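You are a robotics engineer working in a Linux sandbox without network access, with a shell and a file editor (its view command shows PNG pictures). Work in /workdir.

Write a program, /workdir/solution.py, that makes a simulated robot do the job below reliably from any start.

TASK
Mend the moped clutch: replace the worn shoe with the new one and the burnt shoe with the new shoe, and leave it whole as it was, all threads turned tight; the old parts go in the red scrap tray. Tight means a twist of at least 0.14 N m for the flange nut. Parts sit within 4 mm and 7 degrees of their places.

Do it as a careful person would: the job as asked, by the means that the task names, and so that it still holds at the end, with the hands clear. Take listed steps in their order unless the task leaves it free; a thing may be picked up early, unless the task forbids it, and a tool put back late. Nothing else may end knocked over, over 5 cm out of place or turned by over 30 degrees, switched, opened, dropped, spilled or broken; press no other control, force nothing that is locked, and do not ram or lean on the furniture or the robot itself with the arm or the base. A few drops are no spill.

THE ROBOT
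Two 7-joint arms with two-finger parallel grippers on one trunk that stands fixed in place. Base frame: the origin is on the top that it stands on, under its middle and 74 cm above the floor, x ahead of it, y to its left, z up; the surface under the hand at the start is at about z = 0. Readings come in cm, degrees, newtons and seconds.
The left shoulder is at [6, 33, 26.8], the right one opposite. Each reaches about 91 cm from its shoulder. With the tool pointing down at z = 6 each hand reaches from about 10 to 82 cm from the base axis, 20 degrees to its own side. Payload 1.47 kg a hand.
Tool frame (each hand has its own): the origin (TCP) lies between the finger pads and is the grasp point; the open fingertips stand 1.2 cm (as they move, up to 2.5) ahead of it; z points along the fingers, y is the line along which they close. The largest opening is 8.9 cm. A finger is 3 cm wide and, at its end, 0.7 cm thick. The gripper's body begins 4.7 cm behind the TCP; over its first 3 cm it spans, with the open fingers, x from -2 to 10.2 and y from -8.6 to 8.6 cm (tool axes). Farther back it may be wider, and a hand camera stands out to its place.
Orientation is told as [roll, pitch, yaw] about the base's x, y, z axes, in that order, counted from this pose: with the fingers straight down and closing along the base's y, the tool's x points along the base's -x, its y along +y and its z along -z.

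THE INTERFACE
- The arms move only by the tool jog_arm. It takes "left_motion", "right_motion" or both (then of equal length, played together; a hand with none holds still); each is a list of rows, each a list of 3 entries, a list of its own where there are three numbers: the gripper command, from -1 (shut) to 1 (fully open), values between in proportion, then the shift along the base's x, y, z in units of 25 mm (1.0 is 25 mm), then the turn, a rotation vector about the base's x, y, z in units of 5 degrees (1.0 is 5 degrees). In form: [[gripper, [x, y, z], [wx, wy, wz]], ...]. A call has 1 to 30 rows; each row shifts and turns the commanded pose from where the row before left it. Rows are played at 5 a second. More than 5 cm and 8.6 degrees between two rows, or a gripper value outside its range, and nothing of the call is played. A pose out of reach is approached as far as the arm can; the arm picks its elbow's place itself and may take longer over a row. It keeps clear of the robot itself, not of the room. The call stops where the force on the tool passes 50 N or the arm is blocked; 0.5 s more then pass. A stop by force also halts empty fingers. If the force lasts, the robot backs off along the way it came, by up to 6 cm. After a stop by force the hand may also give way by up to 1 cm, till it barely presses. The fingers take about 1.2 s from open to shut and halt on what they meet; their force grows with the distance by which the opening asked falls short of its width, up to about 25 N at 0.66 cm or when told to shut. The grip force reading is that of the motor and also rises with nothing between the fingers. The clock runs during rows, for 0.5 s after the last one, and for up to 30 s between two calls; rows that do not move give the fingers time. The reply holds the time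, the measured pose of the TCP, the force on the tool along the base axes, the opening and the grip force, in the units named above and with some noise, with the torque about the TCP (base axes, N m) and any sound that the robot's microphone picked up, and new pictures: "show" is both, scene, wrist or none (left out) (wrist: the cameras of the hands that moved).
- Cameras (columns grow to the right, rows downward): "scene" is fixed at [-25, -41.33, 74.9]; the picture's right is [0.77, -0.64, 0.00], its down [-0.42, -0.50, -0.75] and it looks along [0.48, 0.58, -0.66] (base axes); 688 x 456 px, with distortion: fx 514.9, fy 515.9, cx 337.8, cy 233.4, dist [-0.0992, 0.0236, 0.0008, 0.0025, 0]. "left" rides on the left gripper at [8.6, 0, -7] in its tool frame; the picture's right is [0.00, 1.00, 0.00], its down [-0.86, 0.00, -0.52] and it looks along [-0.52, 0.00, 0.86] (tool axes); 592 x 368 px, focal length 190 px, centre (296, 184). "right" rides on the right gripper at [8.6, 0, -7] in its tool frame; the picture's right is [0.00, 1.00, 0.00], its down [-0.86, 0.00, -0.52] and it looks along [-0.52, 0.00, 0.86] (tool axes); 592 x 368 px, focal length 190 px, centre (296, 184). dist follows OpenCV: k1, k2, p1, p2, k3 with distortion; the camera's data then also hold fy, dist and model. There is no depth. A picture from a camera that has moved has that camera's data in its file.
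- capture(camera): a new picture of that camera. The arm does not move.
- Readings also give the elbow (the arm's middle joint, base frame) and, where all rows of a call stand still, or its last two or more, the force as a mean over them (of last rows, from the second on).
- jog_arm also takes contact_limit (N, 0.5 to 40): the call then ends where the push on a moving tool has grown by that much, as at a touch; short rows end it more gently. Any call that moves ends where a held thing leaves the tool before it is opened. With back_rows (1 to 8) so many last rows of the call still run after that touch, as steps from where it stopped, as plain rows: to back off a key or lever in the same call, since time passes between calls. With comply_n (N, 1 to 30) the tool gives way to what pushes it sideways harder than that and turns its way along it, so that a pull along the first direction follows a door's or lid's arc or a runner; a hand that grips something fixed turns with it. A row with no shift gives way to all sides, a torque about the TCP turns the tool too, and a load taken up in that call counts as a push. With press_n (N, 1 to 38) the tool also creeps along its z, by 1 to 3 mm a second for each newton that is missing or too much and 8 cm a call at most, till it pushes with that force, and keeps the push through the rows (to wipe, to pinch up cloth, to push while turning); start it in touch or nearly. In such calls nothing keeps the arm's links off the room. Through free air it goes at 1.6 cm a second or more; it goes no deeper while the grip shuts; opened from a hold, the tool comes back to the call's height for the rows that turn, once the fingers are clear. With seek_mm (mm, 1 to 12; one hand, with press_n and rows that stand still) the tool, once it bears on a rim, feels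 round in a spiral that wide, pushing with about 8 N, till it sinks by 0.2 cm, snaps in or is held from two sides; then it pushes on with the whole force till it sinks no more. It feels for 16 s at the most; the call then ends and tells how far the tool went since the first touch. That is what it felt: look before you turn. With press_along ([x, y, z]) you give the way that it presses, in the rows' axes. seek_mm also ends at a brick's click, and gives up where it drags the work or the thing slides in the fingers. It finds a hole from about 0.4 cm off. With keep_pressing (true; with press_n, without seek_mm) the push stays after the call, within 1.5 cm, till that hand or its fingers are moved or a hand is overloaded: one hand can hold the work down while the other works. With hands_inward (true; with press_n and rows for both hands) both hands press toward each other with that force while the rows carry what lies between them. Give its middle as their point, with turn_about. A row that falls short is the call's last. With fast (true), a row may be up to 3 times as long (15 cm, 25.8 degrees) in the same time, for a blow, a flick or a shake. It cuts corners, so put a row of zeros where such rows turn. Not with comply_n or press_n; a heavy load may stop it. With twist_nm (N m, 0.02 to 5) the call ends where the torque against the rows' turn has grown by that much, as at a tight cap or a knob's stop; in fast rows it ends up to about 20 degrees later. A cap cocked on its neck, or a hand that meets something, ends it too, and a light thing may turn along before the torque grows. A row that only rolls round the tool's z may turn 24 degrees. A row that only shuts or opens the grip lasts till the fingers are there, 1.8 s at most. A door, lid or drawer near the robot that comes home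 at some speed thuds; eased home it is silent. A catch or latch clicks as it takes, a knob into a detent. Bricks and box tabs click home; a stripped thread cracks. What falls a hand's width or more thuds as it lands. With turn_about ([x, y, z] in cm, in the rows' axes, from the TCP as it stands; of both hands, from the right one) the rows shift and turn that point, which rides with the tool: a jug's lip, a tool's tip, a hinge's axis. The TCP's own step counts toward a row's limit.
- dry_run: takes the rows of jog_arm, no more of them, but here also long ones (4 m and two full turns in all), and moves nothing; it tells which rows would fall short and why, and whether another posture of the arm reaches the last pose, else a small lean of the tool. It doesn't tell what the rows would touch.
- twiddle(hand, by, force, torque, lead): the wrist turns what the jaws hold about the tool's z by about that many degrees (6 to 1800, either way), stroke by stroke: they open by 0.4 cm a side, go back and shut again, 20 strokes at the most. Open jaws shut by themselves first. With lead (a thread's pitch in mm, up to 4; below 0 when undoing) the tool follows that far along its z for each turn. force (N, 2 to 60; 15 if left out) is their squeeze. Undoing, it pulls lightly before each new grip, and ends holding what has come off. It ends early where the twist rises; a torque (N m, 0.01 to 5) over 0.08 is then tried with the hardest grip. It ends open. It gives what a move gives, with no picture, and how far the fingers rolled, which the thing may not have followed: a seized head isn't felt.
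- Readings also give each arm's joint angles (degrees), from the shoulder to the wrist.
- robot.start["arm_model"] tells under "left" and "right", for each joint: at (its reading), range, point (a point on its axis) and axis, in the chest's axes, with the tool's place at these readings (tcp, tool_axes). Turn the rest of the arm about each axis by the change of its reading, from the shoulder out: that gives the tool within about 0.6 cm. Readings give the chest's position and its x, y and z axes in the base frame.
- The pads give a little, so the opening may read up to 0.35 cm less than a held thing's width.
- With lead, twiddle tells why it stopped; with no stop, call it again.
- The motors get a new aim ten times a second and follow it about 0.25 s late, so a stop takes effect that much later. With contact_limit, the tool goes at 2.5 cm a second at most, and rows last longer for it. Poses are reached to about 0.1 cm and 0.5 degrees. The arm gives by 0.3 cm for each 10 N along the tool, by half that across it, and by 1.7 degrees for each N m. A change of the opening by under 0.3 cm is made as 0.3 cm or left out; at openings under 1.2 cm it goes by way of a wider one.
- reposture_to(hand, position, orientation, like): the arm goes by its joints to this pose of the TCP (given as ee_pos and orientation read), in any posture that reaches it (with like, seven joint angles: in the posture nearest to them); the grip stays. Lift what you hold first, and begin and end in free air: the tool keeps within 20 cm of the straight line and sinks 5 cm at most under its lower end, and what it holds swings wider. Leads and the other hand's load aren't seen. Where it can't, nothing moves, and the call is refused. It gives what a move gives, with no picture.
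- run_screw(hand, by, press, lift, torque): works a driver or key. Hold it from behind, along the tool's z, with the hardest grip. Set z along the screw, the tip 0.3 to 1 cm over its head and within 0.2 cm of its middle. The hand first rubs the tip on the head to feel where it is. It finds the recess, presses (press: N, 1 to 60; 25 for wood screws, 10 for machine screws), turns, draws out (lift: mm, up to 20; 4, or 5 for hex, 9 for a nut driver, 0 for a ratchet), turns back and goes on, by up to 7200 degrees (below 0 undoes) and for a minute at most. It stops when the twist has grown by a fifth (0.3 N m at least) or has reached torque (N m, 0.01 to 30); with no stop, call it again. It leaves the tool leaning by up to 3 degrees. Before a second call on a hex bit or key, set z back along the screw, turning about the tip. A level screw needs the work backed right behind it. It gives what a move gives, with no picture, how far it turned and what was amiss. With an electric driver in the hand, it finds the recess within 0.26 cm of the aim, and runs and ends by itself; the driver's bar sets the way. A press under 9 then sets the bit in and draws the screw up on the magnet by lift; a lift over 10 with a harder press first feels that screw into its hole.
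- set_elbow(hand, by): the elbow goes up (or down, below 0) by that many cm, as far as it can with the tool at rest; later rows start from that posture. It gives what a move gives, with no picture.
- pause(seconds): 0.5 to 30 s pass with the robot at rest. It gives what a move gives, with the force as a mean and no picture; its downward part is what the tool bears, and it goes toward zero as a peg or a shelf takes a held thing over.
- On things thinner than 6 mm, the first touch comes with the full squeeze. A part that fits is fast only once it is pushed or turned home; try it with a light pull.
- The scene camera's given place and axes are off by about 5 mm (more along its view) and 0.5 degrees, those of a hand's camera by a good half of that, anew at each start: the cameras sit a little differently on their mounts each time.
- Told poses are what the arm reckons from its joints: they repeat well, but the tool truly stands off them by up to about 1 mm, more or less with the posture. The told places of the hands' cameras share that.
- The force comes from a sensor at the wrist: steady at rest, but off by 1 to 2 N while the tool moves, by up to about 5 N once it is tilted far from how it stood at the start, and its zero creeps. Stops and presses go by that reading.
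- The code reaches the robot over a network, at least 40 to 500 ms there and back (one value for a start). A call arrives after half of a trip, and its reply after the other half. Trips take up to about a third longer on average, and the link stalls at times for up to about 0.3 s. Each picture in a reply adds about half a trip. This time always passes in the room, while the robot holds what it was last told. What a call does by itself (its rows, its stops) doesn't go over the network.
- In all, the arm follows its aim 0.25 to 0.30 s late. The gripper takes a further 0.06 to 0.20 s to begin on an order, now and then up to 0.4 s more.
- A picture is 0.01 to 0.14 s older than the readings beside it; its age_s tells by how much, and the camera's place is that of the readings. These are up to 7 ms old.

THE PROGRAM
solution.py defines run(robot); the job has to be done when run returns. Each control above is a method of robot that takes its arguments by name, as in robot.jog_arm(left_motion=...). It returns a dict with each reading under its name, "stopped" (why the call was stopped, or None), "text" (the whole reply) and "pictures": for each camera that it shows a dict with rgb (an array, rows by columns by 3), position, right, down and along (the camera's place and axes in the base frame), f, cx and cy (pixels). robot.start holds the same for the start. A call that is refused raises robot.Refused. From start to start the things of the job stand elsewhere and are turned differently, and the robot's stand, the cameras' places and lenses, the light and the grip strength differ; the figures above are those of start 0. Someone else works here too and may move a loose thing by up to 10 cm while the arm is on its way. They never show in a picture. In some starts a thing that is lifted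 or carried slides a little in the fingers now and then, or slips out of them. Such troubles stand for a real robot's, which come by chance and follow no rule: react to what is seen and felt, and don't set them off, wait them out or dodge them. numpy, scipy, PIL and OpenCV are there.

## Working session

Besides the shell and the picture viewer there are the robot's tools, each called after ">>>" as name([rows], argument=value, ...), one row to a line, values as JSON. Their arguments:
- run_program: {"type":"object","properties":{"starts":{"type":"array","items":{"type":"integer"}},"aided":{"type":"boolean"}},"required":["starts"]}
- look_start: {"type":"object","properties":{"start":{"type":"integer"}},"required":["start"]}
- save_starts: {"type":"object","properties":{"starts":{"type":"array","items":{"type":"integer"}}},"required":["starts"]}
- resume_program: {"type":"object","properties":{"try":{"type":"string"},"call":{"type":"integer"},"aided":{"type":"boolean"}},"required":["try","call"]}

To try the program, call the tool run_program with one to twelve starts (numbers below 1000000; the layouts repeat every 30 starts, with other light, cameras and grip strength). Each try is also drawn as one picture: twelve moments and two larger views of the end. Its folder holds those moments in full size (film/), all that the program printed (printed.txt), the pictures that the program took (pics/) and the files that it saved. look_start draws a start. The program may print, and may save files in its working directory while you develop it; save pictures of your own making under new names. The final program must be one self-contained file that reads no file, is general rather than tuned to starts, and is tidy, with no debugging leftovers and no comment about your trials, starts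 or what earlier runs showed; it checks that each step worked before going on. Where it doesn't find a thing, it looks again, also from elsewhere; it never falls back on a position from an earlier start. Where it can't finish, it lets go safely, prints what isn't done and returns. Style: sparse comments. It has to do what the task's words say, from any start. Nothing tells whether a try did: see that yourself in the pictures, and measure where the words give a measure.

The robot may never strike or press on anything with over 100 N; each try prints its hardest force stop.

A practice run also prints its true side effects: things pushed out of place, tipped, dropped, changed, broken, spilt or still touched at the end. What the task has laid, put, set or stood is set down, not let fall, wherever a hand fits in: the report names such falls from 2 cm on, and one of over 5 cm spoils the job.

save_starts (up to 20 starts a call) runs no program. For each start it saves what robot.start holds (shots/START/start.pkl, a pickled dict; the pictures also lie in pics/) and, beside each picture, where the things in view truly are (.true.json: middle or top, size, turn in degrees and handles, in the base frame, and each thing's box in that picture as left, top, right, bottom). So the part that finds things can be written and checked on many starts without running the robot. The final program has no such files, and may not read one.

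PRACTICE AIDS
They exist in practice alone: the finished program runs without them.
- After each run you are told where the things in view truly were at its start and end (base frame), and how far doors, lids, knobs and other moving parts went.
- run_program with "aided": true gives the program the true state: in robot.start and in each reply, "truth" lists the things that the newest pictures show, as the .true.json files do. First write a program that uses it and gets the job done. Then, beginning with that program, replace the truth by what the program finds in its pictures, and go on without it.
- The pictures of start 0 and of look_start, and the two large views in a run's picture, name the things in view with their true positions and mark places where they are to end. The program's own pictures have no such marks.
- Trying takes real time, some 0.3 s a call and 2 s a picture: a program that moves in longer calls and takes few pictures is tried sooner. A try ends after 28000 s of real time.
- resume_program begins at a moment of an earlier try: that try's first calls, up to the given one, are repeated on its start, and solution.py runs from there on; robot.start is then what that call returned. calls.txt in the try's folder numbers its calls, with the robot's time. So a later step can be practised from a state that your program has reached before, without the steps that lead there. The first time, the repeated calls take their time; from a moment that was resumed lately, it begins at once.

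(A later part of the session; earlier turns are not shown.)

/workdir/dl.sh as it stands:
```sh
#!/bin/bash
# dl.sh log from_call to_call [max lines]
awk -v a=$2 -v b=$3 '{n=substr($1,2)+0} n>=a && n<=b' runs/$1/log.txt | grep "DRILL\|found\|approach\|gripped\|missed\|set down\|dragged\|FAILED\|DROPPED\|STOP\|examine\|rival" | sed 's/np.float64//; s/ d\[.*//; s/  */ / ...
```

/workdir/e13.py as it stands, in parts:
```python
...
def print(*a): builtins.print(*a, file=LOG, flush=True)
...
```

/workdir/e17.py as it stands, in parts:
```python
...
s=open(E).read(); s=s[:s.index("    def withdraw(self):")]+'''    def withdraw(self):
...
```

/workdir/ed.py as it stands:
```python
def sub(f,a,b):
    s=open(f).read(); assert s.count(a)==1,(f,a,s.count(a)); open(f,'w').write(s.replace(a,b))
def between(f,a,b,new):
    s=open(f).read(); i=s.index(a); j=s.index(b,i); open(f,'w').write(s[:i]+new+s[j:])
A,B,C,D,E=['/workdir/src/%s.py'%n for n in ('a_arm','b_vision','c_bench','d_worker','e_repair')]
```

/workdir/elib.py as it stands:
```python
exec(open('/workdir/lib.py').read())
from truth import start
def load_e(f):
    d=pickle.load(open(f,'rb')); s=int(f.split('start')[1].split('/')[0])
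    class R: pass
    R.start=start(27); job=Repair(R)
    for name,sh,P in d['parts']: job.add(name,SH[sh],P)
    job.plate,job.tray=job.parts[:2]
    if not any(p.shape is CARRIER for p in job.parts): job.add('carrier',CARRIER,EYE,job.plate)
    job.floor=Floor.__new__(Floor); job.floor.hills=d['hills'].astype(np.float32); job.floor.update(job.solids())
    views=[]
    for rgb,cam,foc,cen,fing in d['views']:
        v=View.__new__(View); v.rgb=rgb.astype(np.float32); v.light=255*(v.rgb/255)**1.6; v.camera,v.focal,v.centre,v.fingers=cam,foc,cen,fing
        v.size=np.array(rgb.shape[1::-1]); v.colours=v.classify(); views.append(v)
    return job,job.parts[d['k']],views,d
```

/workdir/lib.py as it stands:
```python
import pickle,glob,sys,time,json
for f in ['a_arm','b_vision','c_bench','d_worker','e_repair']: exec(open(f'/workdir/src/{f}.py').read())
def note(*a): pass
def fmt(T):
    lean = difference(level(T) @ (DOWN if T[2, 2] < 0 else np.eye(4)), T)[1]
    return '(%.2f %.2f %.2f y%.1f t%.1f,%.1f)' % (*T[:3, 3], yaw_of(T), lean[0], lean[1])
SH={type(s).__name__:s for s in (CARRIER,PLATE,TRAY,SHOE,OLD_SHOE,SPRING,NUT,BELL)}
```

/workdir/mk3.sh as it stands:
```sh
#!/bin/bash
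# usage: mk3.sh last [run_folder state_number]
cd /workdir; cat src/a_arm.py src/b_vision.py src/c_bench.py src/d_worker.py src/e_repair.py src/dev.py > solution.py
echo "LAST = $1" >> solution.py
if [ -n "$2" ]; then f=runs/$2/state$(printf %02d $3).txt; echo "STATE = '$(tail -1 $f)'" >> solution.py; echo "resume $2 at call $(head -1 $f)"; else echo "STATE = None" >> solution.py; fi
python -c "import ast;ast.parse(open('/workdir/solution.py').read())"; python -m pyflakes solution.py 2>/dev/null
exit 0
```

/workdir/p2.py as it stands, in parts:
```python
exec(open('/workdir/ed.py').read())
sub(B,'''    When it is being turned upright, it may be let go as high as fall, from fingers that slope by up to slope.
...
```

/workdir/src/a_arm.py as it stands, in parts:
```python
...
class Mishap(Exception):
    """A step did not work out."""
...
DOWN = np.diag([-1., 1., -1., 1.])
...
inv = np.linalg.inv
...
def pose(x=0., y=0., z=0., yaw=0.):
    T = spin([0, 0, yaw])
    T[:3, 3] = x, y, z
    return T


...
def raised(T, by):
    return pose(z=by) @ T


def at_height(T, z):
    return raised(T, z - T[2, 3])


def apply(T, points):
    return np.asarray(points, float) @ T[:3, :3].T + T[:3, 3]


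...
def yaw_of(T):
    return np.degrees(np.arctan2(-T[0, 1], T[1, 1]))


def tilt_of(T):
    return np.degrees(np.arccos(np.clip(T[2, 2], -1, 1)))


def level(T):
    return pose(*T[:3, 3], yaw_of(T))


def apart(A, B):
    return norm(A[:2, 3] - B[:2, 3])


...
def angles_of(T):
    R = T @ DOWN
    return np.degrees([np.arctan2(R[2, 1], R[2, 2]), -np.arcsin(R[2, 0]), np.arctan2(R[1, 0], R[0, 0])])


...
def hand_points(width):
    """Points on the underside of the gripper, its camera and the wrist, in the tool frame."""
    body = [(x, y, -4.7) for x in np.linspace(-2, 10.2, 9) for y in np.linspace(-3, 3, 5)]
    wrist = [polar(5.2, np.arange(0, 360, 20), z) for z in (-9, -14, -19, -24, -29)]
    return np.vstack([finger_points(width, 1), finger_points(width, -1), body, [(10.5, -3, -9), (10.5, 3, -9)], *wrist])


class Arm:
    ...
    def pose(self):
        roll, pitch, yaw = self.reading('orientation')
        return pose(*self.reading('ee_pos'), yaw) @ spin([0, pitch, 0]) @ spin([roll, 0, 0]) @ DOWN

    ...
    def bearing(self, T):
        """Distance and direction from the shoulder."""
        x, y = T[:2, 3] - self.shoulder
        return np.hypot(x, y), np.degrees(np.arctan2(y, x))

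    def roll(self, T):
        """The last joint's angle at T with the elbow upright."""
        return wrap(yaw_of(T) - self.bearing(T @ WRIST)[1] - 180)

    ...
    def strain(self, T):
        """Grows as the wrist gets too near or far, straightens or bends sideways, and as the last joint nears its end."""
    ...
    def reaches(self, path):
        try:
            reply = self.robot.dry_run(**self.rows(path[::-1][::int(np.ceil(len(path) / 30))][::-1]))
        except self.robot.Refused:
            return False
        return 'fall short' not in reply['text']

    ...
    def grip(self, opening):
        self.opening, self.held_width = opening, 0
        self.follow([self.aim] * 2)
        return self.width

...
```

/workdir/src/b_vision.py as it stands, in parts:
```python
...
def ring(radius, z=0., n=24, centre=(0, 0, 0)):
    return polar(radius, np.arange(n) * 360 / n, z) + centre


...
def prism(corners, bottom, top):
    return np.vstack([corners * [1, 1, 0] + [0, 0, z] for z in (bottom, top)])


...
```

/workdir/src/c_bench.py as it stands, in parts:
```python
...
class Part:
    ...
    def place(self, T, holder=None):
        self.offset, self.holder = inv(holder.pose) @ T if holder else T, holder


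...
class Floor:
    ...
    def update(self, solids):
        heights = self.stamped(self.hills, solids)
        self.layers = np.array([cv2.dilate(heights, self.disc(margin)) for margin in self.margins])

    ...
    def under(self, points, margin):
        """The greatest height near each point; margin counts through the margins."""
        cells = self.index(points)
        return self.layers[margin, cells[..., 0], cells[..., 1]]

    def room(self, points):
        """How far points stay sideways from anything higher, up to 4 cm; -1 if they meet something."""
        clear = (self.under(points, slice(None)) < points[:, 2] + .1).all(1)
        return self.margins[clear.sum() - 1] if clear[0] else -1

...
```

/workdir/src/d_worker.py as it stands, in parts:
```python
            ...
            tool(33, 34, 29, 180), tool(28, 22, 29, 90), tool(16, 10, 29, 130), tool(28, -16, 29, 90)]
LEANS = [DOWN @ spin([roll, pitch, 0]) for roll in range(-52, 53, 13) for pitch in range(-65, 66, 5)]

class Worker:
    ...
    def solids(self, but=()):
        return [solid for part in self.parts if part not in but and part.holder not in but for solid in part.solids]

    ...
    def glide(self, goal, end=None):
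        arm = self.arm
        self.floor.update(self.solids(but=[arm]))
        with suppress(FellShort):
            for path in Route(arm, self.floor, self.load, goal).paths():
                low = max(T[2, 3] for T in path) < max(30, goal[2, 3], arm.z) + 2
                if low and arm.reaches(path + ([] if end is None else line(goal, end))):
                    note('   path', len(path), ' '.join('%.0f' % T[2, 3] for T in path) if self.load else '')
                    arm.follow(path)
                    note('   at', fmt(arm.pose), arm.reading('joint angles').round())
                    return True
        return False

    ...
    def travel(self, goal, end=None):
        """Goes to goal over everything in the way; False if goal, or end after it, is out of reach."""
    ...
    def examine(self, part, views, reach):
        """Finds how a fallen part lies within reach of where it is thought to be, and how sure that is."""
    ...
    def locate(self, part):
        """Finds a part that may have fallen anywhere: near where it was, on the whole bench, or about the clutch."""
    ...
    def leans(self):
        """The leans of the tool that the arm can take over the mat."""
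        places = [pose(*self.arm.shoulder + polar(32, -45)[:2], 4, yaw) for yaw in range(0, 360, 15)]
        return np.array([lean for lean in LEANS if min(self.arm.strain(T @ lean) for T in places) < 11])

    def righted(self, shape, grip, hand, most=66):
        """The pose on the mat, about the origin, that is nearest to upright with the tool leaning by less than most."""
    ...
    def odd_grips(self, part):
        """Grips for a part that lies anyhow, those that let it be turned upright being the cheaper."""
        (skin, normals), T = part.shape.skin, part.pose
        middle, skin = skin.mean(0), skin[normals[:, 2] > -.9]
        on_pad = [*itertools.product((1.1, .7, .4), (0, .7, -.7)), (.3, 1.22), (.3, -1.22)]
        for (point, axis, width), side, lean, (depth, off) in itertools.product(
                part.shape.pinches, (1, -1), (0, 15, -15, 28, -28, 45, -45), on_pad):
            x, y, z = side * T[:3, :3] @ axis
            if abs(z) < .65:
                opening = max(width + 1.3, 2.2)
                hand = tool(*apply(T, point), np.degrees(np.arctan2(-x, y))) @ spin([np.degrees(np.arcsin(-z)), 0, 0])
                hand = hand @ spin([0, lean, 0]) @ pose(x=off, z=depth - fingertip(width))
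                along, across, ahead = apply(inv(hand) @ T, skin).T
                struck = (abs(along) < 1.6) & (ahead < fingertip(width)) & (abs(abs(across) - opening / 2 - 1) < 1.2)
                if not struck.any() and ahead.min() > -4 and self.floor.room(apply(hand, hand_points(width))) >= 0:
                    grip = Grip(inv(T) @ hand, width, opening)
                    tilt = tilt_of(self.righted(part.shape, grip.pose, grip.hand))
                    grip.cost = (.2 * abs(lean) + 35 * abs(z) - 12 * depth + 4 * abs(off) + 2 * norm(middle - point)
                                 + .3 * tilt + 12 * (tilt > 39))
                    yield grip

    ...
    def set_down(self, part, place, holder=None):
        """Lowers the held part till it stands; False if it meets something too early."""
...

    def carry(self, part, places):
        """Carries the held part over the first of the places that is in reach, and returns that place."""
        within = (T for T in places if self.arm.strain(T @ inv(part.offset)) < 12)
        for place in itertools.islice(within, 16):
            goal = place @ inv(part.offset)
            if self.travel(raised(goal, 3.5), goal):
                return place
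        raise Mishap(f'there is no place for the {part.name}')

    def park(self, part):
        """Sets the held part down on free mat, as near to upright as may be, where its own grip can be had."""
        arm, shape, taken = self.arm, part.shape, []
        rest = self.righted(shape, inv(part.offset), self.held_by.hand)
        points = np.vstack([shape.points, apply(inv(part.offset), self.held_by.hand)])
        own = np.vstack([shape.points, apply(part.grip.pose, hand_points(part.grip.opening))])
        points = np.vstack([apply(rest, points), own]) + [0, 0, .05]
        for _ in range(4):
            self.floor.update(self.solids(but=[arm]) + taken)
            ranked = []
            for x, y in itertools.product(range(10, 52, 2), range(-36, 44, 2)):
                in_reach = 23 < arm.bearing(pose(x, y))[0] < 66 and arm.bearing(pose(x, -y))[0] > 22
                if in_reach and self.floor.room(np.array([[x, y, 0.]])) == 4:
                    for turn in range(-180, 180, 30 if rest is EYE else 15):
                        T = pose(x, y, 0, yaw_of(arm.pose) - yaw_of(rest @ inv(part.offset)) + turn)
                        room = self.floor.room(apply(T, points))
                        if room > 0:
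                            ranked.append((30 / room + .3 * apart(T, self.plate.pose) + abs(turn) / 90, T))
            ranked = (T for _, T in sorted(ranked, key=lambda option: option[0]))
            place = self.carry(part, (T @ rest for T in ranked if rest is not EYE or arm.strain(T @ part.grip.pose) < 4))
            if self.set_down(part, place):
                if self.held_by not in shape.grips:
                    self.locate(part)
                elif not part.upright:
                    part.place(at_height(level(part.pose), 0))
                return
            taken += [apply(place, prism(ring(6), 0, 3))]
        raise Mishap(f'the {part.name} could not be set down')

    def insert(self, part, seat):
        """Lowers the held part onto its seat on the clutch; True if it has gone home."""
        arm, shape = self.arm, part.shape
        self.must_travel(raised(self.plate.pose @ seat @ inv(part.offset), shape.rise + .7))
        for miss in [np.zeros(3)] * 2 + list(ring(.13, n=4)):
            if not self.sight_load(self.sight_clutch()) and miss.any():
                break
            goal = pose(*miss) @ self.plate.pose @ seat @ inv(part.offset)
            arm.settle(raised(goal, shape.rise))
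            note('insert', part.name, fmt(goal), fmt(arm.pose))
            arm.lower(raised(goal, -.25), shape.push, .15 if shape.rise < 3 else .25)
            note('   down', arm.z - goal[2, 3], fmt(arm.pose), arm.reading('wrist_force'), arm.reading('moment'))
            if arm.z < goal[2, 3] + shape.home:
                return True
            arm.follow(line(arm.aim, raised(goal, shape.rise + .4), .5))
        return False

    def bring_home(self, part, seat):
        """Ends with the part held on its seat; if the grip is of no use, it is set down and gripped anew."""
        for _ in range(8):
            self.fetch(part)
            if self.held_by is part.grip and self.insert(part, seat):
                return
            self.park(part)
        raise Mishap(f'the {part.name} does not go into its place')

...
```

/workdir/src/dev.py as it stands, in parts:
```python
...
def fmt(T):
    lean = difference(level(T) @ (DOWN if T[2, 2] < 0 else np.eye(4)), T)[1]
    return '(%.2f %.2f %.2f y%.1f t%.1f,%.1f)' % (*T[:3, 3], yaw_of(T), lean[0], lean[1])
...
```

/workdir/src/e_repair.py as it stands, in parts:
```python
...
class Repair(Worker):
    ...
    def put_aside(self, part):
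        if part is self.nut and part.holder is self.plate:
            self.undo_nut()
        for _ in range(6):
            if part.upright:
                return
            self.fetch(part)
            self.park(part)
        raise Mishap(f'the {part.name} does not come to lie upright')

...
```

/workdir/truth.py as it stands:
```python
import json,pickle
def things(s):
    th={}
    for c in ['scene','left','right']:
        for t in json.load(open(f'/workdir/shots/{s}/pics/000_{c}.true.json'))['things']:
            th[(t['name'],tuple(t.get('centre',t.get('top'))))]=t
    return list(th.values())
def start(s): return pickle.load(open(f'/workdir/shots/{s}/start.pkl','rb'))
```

```bash
cd /workdir; cat > t17.py <<'EOF'
exec(open('/workdir/elib.py').read())
for f in sys.argv[1:]:
    job,part,views,d=load_e('runs/%s.pkl'%f); T,s=job.examine(part,views,d['reach']); part.place(T); job.floor.update(job.solids(but=[part]))
    R=[]
    for g in job.odd_grips(part):
        H=T@g.pose; room=job.floor.room(apply(H,g.hand)); st=job.arm.strain(H); r=job.righted(part.shape,g.pose,g.hand)
        R.append((tilt_of(r),g.cost,st,room,g.width,job.arm.roll(H),g.cost+st+14/(room+.25) if room>=0 else 999))
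    print(f,fmt(T),'reach %.0f'%job.arm.bearing(T)[0],len(R))
    for r in sorted(R)[:3]+sorted(R,key=lambda r:r[-1])[:2]: print('   tilt %.0f cost %.0f strain %.0f room %.1f w %.1f roll %.0f total %.0f'%r)
EOF
python t17.py 038_start8/e390 038_start2/e261 038_start2/e391 038_start11/e278; awk '{n=substr($1,2)+0} n>=380 && n<=397' runs/038_start4/log.txt | cut -c1-170 | tail -12;  awk '{n=substr($1,2)+0} n>=436 && n<=450' runs/038_start2/log.txt | cut -c1-170 | head -14
```

```text
038_start8/e390 (42.20 -8.15 0.89 y-103.6 t10.6,43.7) reach 55 92
   tilt 70 cost 35 strain 7 room 0.0 w 6.0 roll -144 total 98
   tilt 85 cost 42 strain 8 room 3.0 w 6.0 roll -148 total 55
   tilt 85 cost 48 strain 438 room 0.0 w 6.0 roll 50 total 542
   tilt 121 cost 46 strain 0 room 3.0 w 1.0 roll -56 total 51
   tilt 121 cost 46 strain 0 room 3.0 w 1.0 roll -53 total 51
038_start2/e261 (37.79 -22.30 0.52 y126.1 t54.5,-71.6) reach 64 108
   tilt 40 cost 29 strain 2 room 0.0 w 6.0 roll 103 total 87
   tilt 53 cost 35 strain 4 room 2.0 w 6.0 roll 108 total 46
   tilt 55 cost 30 strain 0 room 3.0 w 6.0 roll -83 total 35
   tilt 55 cost 30 strain 0 room 3.0 w 6.0 roll -83 total 35
   tilt 70 cost 32 strain 0 room 3.0 w 6.0 roll -82 total 36
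038_start2/e391 (37.80 -24.46 0.52 y133.7 t63.4,-63.9) reach 66 109
   tilt 40 cost 29 strain 3 room 1.0 w 6.0 roll 111 total 43
   tilt 53 cost 35 strain 14 room 3.0 w 6.0 roll 116 total 54
   tilt 55 cost 30 strain 0 room 3.0 w 6.0 roll -74 total 35
   tilt 77 cost 31 strain 0 room 4.0 w 1.0 roll 16 total 34
   tilt 55 cost 30 strain 0 room 3.0 w 6.0 roll -74 total 35
038_start11/e278 (38.89 -1.47 0.52 y-156.0 t81.4,38.4) reach 48 51
   tilt 45 cost 36 strain 723 room 0.0 w 6.0 roll -27 total 815
   tilt 57 cost 37 strain 197 room -1.0 w 6.0 roll -22 total 999
   tilt 57 cost 37 strain 209 room -1.0 w 6.0 roll 158 total 999
   tilt 77 cost 33 strain 1 room 1.5 w 1.0 roll -109 total 43
   tilt 77 cost 36 strain 1 room 2.0 w 1.0 roll -110 total 44
[384 804]    short:  15: the arm would meet the robot's body; short by 2.1 cm and 0.0 degr
[385 804]    short:  11: the arm would meet the robot's body; short by 2.3 cm and 9.0 degr
[386 804]    short:  16: the arm would meet the robot's body; short by 3.9 cm and 3.0 degr
[387 804]    short:  15: the arm would meet the robot's body; short by 0.9 cm and 4.0 degr
[388 804]    path 49 7 6 6 6 6 6 6 6 6 6 7 7 6 6 6 6 6 6 6 6 6 6 6 6 6 6 6 6 6 6 6 6 6 6 6 6 6 6 6 6 6 6 6 6 6 6 6 6 6
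[390 814]    lag 26.17 (36.34 14.01 5.99 y-178.2 t1.4,-50.0) [139.  53. -72. 149. 174.  -1. -91.]
[391 815]    lag 26.23 (36.36 13.96 5.98 y-178.2 t1.4,-50.0) [139.  53. -72. 149. 174.  -1. -91.]
[392 816]    lag 26.22 (36.36 13.97 5.98 y-178.2 t1.4,-50.0) [139.  53. -72. 149. 174.  -1. -91.]
[394 818] MISHAP FellShort('the left arm could not change its posture (it found no way there; nothing moved)')
[397 821] MISHAP FellShort('the left arm could not change its posture (it found no way there; nothing moved)')
[397 821] FAILED FellShort('the left arm could not change its posture (it found no way there; nothing moved)') [('persist', 1663), ('put_aside', 1506), ('park', 1370), ('
[397 821] RESULT spring FellShort('the left arm could not change its posture (it found no way there; nothing moved)')
[438 907] gripped spring 6.11 0.0 [-0.4  0.4  0.1]
[440 909]    path 35 6 6 6 6 6 6 6 6 6 6 7 7 7 6 6 7 7 7 6 6 6 6 7 7 7 7 7 7 7 7 7 7 6 6 6
[442 919]    at (42.26 41.64 6.01 y120.0 t26.0,14.7) [-14.  11.  13. 136. -35.  55. -34.]
[444 924] set down spring 0.04 (42.18 41.76 0.75 y-151.3 t65.2,37.0) (42.27 41.65 2.55 y120.0 t26.0,15.3)
[448 929]    path 26 
[449 936]    at (42.17 41.76 18.95 y-36.3 t-0.2,0.1) [-46. -19.  30. 140.  11.  57. 121.]
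```

```bash
cd /workdir; for s in 9 4; do ./dl.sh 038_start$s 100 440 80 | grep -v "gripped" | awk '/found/{l=$0; next} {if(l) print l; l=""; print}' | cut -c1-125 | head -22; echo; done
```

```text
[126 375] found spring 0.98 [43.74 -4.42 0.52] yaw -119 tilt 90 TRUE ([43.6, -4.6, 0.5], -135.0, 93)
[128 390] approach spring 67.67 13 1.04 (42.18 -5.97 2.62 y45.4 t0.0,0.0)
[136 410] set down spring 0.01 (30.27 33.83 0.74 y67.5 t-45.4,-62.3) (28.84 32.37 3.07 y45.5 t5.4,12.8)
[167 458] found spring 0.98 [29.91 34.14 0.52] yaw -131 tilt 90 TRUE ([29.9, 34.1, 0.5], -134.0, 93)
[169 468] approach spring 41.36 86 6.05 (29.33 34.69 2.31 y-43.6 t0.0,0.0)
[187 502] STOP stopped in row 2 (left hand): the held thing left the tool; the comman [43.82, 37.15, 26.51] 3.63
[187 502] DROPPED spring (43.84 38.26 24.58 y-178.9 t84.6,1.8) 3.63
[222 557] found spring 1.11 [42.63 36.2 0.52] yaw -118 tilt 135 TRUE ([42.6, 36.1, 0.5], -118.0, 135)
[224 568] approach spring 70.68 61 1.04 (43.33 37.53 2.60 y-118.4 t0.0,0.0)
[232 585] set down spring 0.07 (30.22 33.87 1.27 y-99.0 t33.1,50.0) (30.73 34.69 3.33 y-118.3 t19.5,4.1)
[262 627] found spring 1.09 [29.9 34.18 0.52] yaw -117 tilt 135 TRUE ([29.8, 34.1, 0.5], -117.0, 135)
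[264 640] approach spring 66.4 94 6.05 (29.54 34.36 2.51 y153.2 t0.0,0.0)
[273 664] set down spring 0.04 (28.30 -27.92 0.77 y-87.4 t-4.0,75.1) (28.47 -27.90 2.55 y-176.5 t-1.8,30.1)
[314 719] found spring 1.13 [ 27.8 -27.88 0.52] yaw -86 tilt 135 TRUE ([27.6, -28.0, 0.5], -86.0, 135)
[320 739] approach spring 60.17 92 6.05 (26.88 -27.94 2.61 y4.1 t0.0,0.0)
[337 770] set down spring 0.5 (37.88 -0.80 0.97 y-43.4 t-52.9,46.9) (37.20 -1.56 2.88 y-131.0 t48.0,-42.7)
[369 822] found spring 1.09 [3.84e+01 2.00e-02 5.20e-01] yaw 139 tilt 135 TRUE ([38.3, -0.1, 0.5], 139.0, 135)
[371 832] approach spring 66.56 87 6.05 (39.01 0.71 2.61 y-131.4 t-0.0,-0.0)
[385 861] set down spring 0.07 (10.26 -10.01 0.56 y92.5 t4.0,-69.9) (11.21 -9.96 2.37 y3.3 t-3.6,64.9)
[404 887] found spring 1.23 [ 9.31 -10.03 0.52] yaw 94 tilt 135 TRUE ([9.1, -10.1, 0.5], -86.0, 135)
[415 905] approach spring 70.66 54 1.04 (9.39 -11.53 2.60 y93.6 t0.0,0.0)
[424 929] set down spring 0.02 (30.18 33.77 1.22 y14.2 t46.2,37.5) (29.38 33.17 3.33 y33.6 t2.1,19.8)

[102 323] found spring 1.23 [40.65 1.62 0.52] yaw -108 tilt 0 TRUE ([40.5, 1.5, 0.5], -109.0, 0)
[104 331] approach spring 18.74 2 1.04 (41.25 3.42 2.72 y71.7 t0.0,0.0)
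[112 350] set down spring -0.02 (11.99 9.91 -0.02 y41.3 t0.0,0.3) (10.62 8.64 2.71 y-138.5 t-0.1,0.1)
[119 361] approach spring 5.63 2 1.04 (10.57 8.65 2.72 y-138.4 t0.0,0.0)
[130 384] ===== DRILL tumble spring
[165 431] found spring 1.18 [29.93 17.12 0.52] yaw 29 tilt 180 TRUE ([29.8, 17.0, 0.5], -151.0, 180)
[167 442] approach spring 92.31 30 1.04 (31.85 18.19 2.60 y-150.9 t0.0,0.0)
[176 464] set down spring 0.04 (12.03 10.09 1.44 y-90.8 t-14.9,12.8) (12.43 8.30 3.45 y89.2 t-14.8,12.8)
[210 509] found spring 0.98 [11.87 10.13 0.52] yaw 92 tilt 180 TRUE ([11.8, 10.0, 0.5], 92.0, 180)
[212 524] approach spring 72.08 105 6.05 (11.17 10.10 2.63 y2.3 t0.0,0.0)
[222 548] set down spring 0.1 (39.85 -2.20 1.04 y-27.6 t48.4,-25.4) (39.47 -2.93 2.45 y-117.7 t48.6,-25.5)
[252 586] found spring 1.11 [40.02 -1.82 0.52] yaw 153 tilt 135 TRUE ([40.0, -1.9, 0.5], -27.0, 135)
[254 596] approach spring 76.12 65 6.05 (40.21 -1.45 2.86 y-117.2 t13.3,-6.9)
[257 603] missed spring 0.0 0.05
[287 640] found spring 1.09 [33.57 -0.98 0.52] yaw -29 tilt 135 TRUE ([33.5, -1.1, 0.5], -29.0, 135)
[289 651] approach spring 94.33 22 1.04 (31.72 0.04 2.94 y151.5 t7.2,13.2)
[298 671] set down spring 0.09 (28.14 -28.23 1.29 y12.3 t47.3,35.6) (27.02 -29.12 3.90 y-148.4 t-5.7,32.1)
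[330 710] found spring 1.15 [ 28.07 -27.83 0.52] yaw -152 tilt 135 TRUE ([28.0, -27.9, 0.5], 27.0, 135)
[332 721] approach spring 65.39 99 6.05 (27.88 -27.47 2.51 y117.7 t0.0,0.0)
[340 739] set down spring 0.08 (28.31 -27.95 0.80 y-77.7 t-17.9,77.7) (28.61 -27.89 2.60 y-166.8 t-8.0,34.0)
[370 776] found spring 1.11 [ 28.28 -27.93 0.52] yaw -73 tilt 90 TRUE ([28.1, -28.0, 0.5], 103.0, 93)
[372 790] approach spring 33.27 73 6.05 (27.50 -28.11 2.31 y13.0 t0.0,0.0)
```

```bash
cd /workdir; cat > p3.py <<'EOF'
exec(open('/workdir/ed.py').read())
sub(D,"+ .3 * tilt + 12 * (tilt > 39))","+ .3 * tilt + 12 * (tilt > 39) + 35 * (tilt > max(39, tilt_of(T) - 47)))")
sub(D,'''                if low and arm.reaches(''','''                awkward = tilt_of(goal @ DOWN) > 35 and max(map(arm.strain, path)) > max(arm.strain(arm.aim), 20) + 10
                if low and not awkward and arm.reaches(''')
between(D,"    def park(","    def insert(",'''    def places(self, part, rest):
        """Places on free mat for the held part to rest at, the best first, with room for the hand to take it again."""
        arm, upright, ranked = self.arm, tilt_of(rest) < 3, []
        held = apply(rest, np.vstack([part.shape.points, apply(inv(part.offset), self.held_by.hand)]))
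        again = np.vstack([part.shape.points, apply(part.grip.pose, hand_points(part.grip.opening))])
        points = np.vstack([held, again] + ([] if upright else [ring(11, 7)])) + [0, 0, .05]
        for x, y in itertools.product(range(10, 52, 2), range(-36, 44, 2)):
            reach, from_other_arm = arm.bearing(pose(x, y))[0], arm.bearing(pose(x, -y))[0]
            if 23 < reach < 66 and from_other_arm > 22 and self.floor.room(np.array([[x, y, 0.]])) == 4:
                for turn in range(-180, 180, 30 if upright else 15):
                    T = pose(x, y, 0, yaw_of(arm.pose) - yaw_of(rest @ inv(part.offset)) + turn)
                    room = self.floor.room(apply(T, points))
                    if room > 0:
                        cost = 30 / room + .3 * apart(T, self.plate.pose) + abs(turn) / 90
                        if not upright:
                            cost += arm.strain(T @ rest @ inv(part.offset)) + .2 * abs(reach - 42) + self.chance.uniform(0, 3)
                        ranked.append((cost, T))
        ranked = (T for _, T in sorted(ranked, key=lambda option: option[0]))
        return (T @ rest for T in ranked if not upright or arm.strain(T @ part.grip.pose) < 4)

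    def park(self, part):
        """Sets the held part down on free mat, as near to upright as may be."""
        rest, taken = self.righted(part.shape, inv(part.offset), self.held_by.hand), []
        for _ in range(4):
            self.floor.update(self.solids(but=[self.arm]) + taken)
            place = self.carry(part, self.places(part, rest))
            if self.set_down(part, place):
                if self.held_by not in part.shape.grips:
                    self.locate(part)
                elif not part.upright:
                    part.place(at_height(level(part.pose), 0))
                return
            taken += [apply(place, prism(ring(6), 0, 3))]
        raise Mishap(f'the {part.name} could not be set down')

''')
sub(E,'''        for _ in range(6):
            if part.upright:''','''        for _ in range(8):
            if part.upright:''')
EOF
python p3.py; cat > t18.py <<'EOF'
exec(open('/workdir/elib.py').read())
for f in sys.argv[1:]:
    job,part,views,d=load_e('runs/%s.pkl'%f); T,s=job.examine(part,views,d['reach']); part.place(T); job.floor.update(job.solids(but=[part])); part.grip=part.shape.grips[0]
    R=[]
    for g in job.odd_grips(part):
        H=T@g.pose; room=job.floor.room(apply(H,g.hand)); st=job.arm.strain(H)
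        if room>=0 and st<50: R.append((g.cost+st+14/(room+.25),g))
    c,g=min(R,key=lambda r:r[0]); r=job.righted(part.shape,g.pose,g.hand)
    job.held_by=g; part.holder=job.arm; part.offset=inv(g.pose); H=T@g.pose
    job.arm.reply=dict(job.arm.reply); job.arm.reply['left_ee_pos']=H[:3,3]; job.arm.reply['left_orientation']=angles_of(H)
    job.floor.update(job.solids(but=[job.arm])); t=time.time(); P=[p for p in job.places(part,r) if job.arm.strain(p@g.pose)<12]
    print(f,'t%.0f'%tilt_of(T),'w',g.width,'-> %.0f'%tilt_of(r),len(P),'%.1fs'%(time.time()-t),[fmt(p@g.pose)+' s%.0f'%job.arm.strain(p@g.pose) for p in P[:2]])
EOF
python t18.py 038_start8/e390 038_start2/e261 038_start2/e391 038_start11/e278 038_start4/e370 038_start9/e369
```

```text
038_start8/e390 t135 w 6.05 -> 85 41 0.3s ['(23.40 8.83 2.38 y-118.6 t57.0,-31.2) s11', '(25.25 6.40 2.38 y16.4 t-18.3,62.4) s11']
038_start2/e261 t90 w 6.05 -> 55 6 0.2s ['(22.16 15.85 2.65 y128.4 t27.4,21.7) s0', '(24.12 17.82 2.65 y113.4 t32.1,13.9) s0']
038_start2/e391 t90 w 6.05 -> 40 0 0.2s []
038_start11/e278 t90 w 1.04 -> 77 494 0.3s ['(25.19 8.68 3.02 y41.5 t13.1,4.8) s0', '(24.97 10.96 3.02 y56.5 t11.4,8.0) s0']
038_start4/e370 t90 w 6.05 -> 25 0 0.3s []
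038_start9/e369 t135 w 6.05 -> 70 1 0.3s ['(35.45 0.81 2.38 y-116.4 t58.2,-28.9) s11']
```

```bash
cd /workdir; cat > p4.py <<'EOF'
exec(open('/workdir/ed.py').read())
between(D,"    def places(","    def park(",'''    def places(self, part, rest):
        """Places on free mat for the held part to rest at, the best first, with room for the hand to take it again."""
        arm, floor, hand, upright, ranked = self.arm, self.floor, rest @ inv(part.offset), tilt_of(rest) < 3, []
        points = np.vstack([apply(rest, part.shape.points), apply(hand, self.held_by.hand),
                            part.shape.points, apply(part.grip.pose, hand_points(part.grip.opening))]) + [0, 0, .05]
        for x, y in itertools.product(range(10, 52, 2), range(-36, 44, 2)):
            reach, from_other_arm = arm.bearing(pose(x, y))[0], arm.bearing(pose(x, -y))[0]
            if 23 < reach < 66 and from_other_arm > 22 and floor.room(np.array([[x, y, 0.]])) == 4:
                cost = .3 * apart(pose(x, y), self.plate.pose)
                if not upright:
                    cramped = (floor.under(ring(10.5, centre=(x, y, 0)), 2) > 7).mean()
                    cost = 40 * cramped + .3 * abs(reach - 42) + self.chance.uniform(0, 4)
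                for turn in range(-180, 180, 30 if upright else 15):
                    T = pose(x, y, 0, yaw_of(arm.pose) - yaw_of(hand) + turn)
                    room = floor.room(apply(T, points))
                    if room > 0:
                        ranked.append((cost + 30 / room + abs(turn) / 90, T))
        ranked = (T for _, T in sorted(ranked, key=lambda option: option[0]))
        return (T @ rest for T in ranked if not upright or arm.strain(T @ part.grip.pose) < 4)

''')
EOF
python p4.py; python t18.py 038_start8/e390 038_start2/e261 038_start2/e391 038_start11/e278 038_start4/e370 038_start9/e369
```

```text
038_start8/e390 t135 w 6.05 -> 85 79 0.3s ['(19.32 6.07 2.38 y1.4 t-1.5,65.0) s11', '(18.88 6.98 2.38 y46.4 t-47.0,44.9) s12']
038_start2/e261 t90 w 6.05 -> 55 35 0.1s ['(37.85 -24.16 2.65 y38.4 t21.7,-27.4) s10', '(42.12 41.82 2.65 y113.4 t32.1,13.9) s4']
038_start2/e391 t90 w 6.05 -> 40 1 0.2s ['(33.14 19.07 2.27 y-134.2 t46.6,-45.3) s12']
038_start11/e278 t90 w 1.04 -> 77 820 0.2s ['(25.19 8.68 3.02 y41.5 t13.1,4.8) s0', '(24.97 8.96 3.02 y56.5 t11.4,8.0) s0']
038_start4/e370 t90 w 6.05 -> 25 2 0.3s ['(9.13 -10.86 2.17 y-137.0 t44.3,-47.6) s11', '(12.82 10.33 2.17 y163.0 t-19.0,-62.1) s12']
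038_start9/e369 t135 w 6.05 -> 70 18 0.3s ['(9.16 -11.01 2.38 y-131.4 t48.7,-43.0) s12', '(35.45 0.81 2.38 y-116.4 t58.2,-28.9) s11']
```

```bash
cd /workdir; python - <<'EOF'
exec(open('/workdir/ed.py').read())
sub(D,"for pitch in range(-65, 66, 5)]","for pitch in range(-60, 61, 5)]")
sub(D,"most=66","most=61")
sub(D,"for T in places) < 11])","for T in places) < 8])")
sub(D,"tilt_of(T) - 47)","tilt_of(T) - 44)")
EOF
python t18.py 038_start8/e390 038_start2/e261 038_start2/e391 038_start11/e278 038_start4/e370 038_start9/e369; python t13.py | head -10
```

```text
038_start8/e390 t135 w 1.04 -> 121 1196 0.4s ['(16.99 -11.78 3.28 y31.4 t18.8,-6.3) s0', '(16.97 -12.30 3.28 y1.4 t13.1,-14.9) s2']
038_start2/e261 t90 w 6.05 -> 55 35 0.1s ['(37.85 -24.16 2.65 y38.4 t21.7,-27.4) s10', '(42.12 41.82 2.65 y113.4 t32.1,13.9) s4']
038_start2/e391 t90 w 1.04 -> 77 365 0.2s ['(43.88 39.54 3.09 y105.8 t13.3,-9.7) s5', '(44.01 39.53 3.09 y120.8 t15.3,-5.9) s1']
038_start11/e278 t90 w 1.04 -> 77 820 0.2s ['(25.19 8.68 3.02 y41.5 t13.1,4.8) s0', '(24.97 8.96 3.02 y56.5 t11.4,8.0) s0']
038_start4/e370 t90 w 6.05 -> 45 102 0.3s ['(43.99 38.57 2.57 y88.0 t-45.0,1.6) s8', '(44.01 39.43 2.57 y-92.0 t45.0,-1.6) s8']
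038_start9/e369 t135 w 6.05 -> 84 84 0.3s ['(29.90 33.10 3.10 y-71.4 t51.3,6.0) s11', '(29.46 33.27 3.10 y-101.4 t47.5,-20.4) s10']
spring t93 114 cost 28 w6.0 pick lean 0 z 2.3-> tilt 48 lean 45 gap -0.00 places 1325 1.1s
spring t135 110 cost 39 w6.0 pick lean 0 z 2.6-> tilt 84 lean 52 gap 0.02 places 1180 0.9s
spring t180 123 cost 50 w6.0 pick lean 15 z 2.4-> tilt 120 lean 45 gap 0.01 places 1323 0.9s
spring t90 117 cost 41 w6.0 pick lean 0 z 2.3-> tilt 45 lean 45 gap -0.00 places 1324 0.9s
nut t102 93 cost 5 w2.0 pick lean 15 z 2.7-> tilt 36 lean 61 gap 1.15 places 733 0.5s
nut t180 419 cost 39 w2.0 pick lean 0 z 2.5-> tilt 119 lean 61 gap 1.13 places 738 0.9s
new shoe t90 411 cost 1 w1.8 pick lean 0 z 6.0-> tilt 38 lean 52 gap 0.00 places 1502 0.6s
new shoe t160 135 cost 40 w2.4 pick lean 15 z 2.8-> tilt 92 lean 60 gap 0.64 places 873 0.5s
new shoe t90 754 cost 1 w1.8 pick lean 0 z 2.9-> tilt 38 lean 52 gap 0.80 places 1494 1.0s
bell t180 1404 cost 42 w0.5 pick lean 45 z 4.9-> tilt 78 lean 61 gap 0.00 places 705 1.6s
```

```bash
cd /workdir; python - <<'EOF'
exec(open('/workdir/ed.py').read())
sub(D,"for pitch in range(-60, 61, 5)]","for pitch in range(-65, 66, 5)]")
sub(D,"most=61","most=66")
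sub(D,"for T in places) < 8])","for T in places) < 11])")
sub(D,"tilt_of(T) - 44)","tilt_of(T) - 47)")
between(D,"    def carry(","    def places(",'''    def carry(self, part, *rankings):
        """Carries the held part over the first place in the rankings that is in reach, and returns that place."""
        for places in rankings:
            within = (T for T in places if self.arm.strain(T @ inv(part.offset)) < 12)
            for place in itertools.islice(within, 16):
                goal = place @ inv(part.offset)
                if self.travel(raised(goal, 3.5), goal):
                    return place
        raise Mishap(f'there is no place for the {part.name}')

''')
sub(D,'''        ranked = (T for _, T in sorted(ranked, key=lambda option: option[0]))
        return (T @ rest for T in ranked if not upright or arm.strain(T @ part.grip.pose) < 4)
''','''        for _, T in sorted(ranked, key=lambda option: option[0]):
            if not upright or arm.strain(T @ part.grip.pose) < 4:
                yield T @ rest
''')
sub(D,'''        rest, taken = self.righted(part.shape, inv(part.offset), self.held_by.hand), []
''','''        rests = [self.righted(part.shape, inv(part.offset), self.held_by.hand, most) for most in (66, 50, 15)]
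        taken = []
''')
sub(D,"place = self.carry(part, self.places(part, rest))","place = self.carry(part, *(self.places(part, rest) for rest in rests))")
EOF
grep -n "def rise" -A7 src/d_worker.py | head -3; awk '{n=substr($1,2)+0} n>=449 && n<=480' runs/038_start2/log.txt | cut -c1-150 | tail -22
```

```text
49:    def rise(self, z):
50-        """Goes up to z at least; after the first few cm the tool also turns straight down."""
51-        arm = self.arm
[455 943]    at (42.17 41.81 19.00 y148.5 t-0.1,-0.1) [-20. -16.   6. 140.   2.  56. -47.]
[457 943]    path 11 
[458 947]    at (42.15 41.72 18.97 y63.6 t-0.2,-0.0) [ -11.  -16.   -3.  140.   -1.   56. -129.]
[459 947]    found spring 1.03 [41.92 42.09  0.52] yaw -135 tilt 90 TRUE ([42.0, 42.1, 0.5], 30.0, 93)
[460 947]    path 5 
[461 955]    at (40.69 39.18 12.97 y63.8 t0.3,-0.1) [  -9.  -14.   -1.  149.   -1.   45. -126.]
[463 955]    path 9 
[464 958]    at (43.87 39.56 12.99 y128.9 t0.0,0.1) [-15.  -8.   5. 143.   1.  45. -62.]
[466 958]    path 9 
[467 961]    at (44.93 42.57 13.05 y-166.3 t-0.2,0.0) [-21.  -5.   7. 140.   1.  45.  -1.]
[469 961]    path 9 
[470 964]    at (42.52 44.87 12.94 y-101.0 t-0.1,0.0) [-26.  -8.   8. 143.   2.  45.  60.]
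[472 964]    path 9 
[473 967]    at (39.65 43.63 12.97 y-35.8 t-0.1,-0.1) [-37. -15.  19. 149.   7.  45. 121.]
[474 967]    found spring 1.01 [42.   42.12  0.52] yaw -152 tilt 90 TRUE ([42.0, 42.1, 0.5], 30.0, 93)
[475 967]    path 4 
[476 976]    at (41.60 42.74 7.28 y-59.7 t0.3,0.2) [-34.  -3.  19. 149.   1.  34. 104.]
[476 976] approach spring 38.37 71 6.05 (41.59 42.82 2.31 y-59.7 t0.0,0.0)
[479 984] gripped spring 6.11 0.01 [-0.4  0.4  0.5]
[480 986] MISHAP Mishap('there is no place for the spring')
[480 986] FAILED Mishap('there is no place for the spring') [('persist', 1663), ('put_aside', 1506), ('park', 1370), ('carry', 1349)]
[480 986] RESULT spring Mishap('there is no place for the spring')
```

```bash
cd /workdir; ./mk3.sh 99; cat xdrill.py >> solution.py; echo "DRILL, REAL, TUMBLE, UPTO = ['spring','spring','spring','nut'], 1400, 1., 4" >> solution.py; python t18.py 038_start2/e391
```

```text
038_start2/e391 t90 w 6.05 -> 40 1 0.2s ['(33.14 19.07 2.27 y-134.2 t46.6,-45.3) s12']
```

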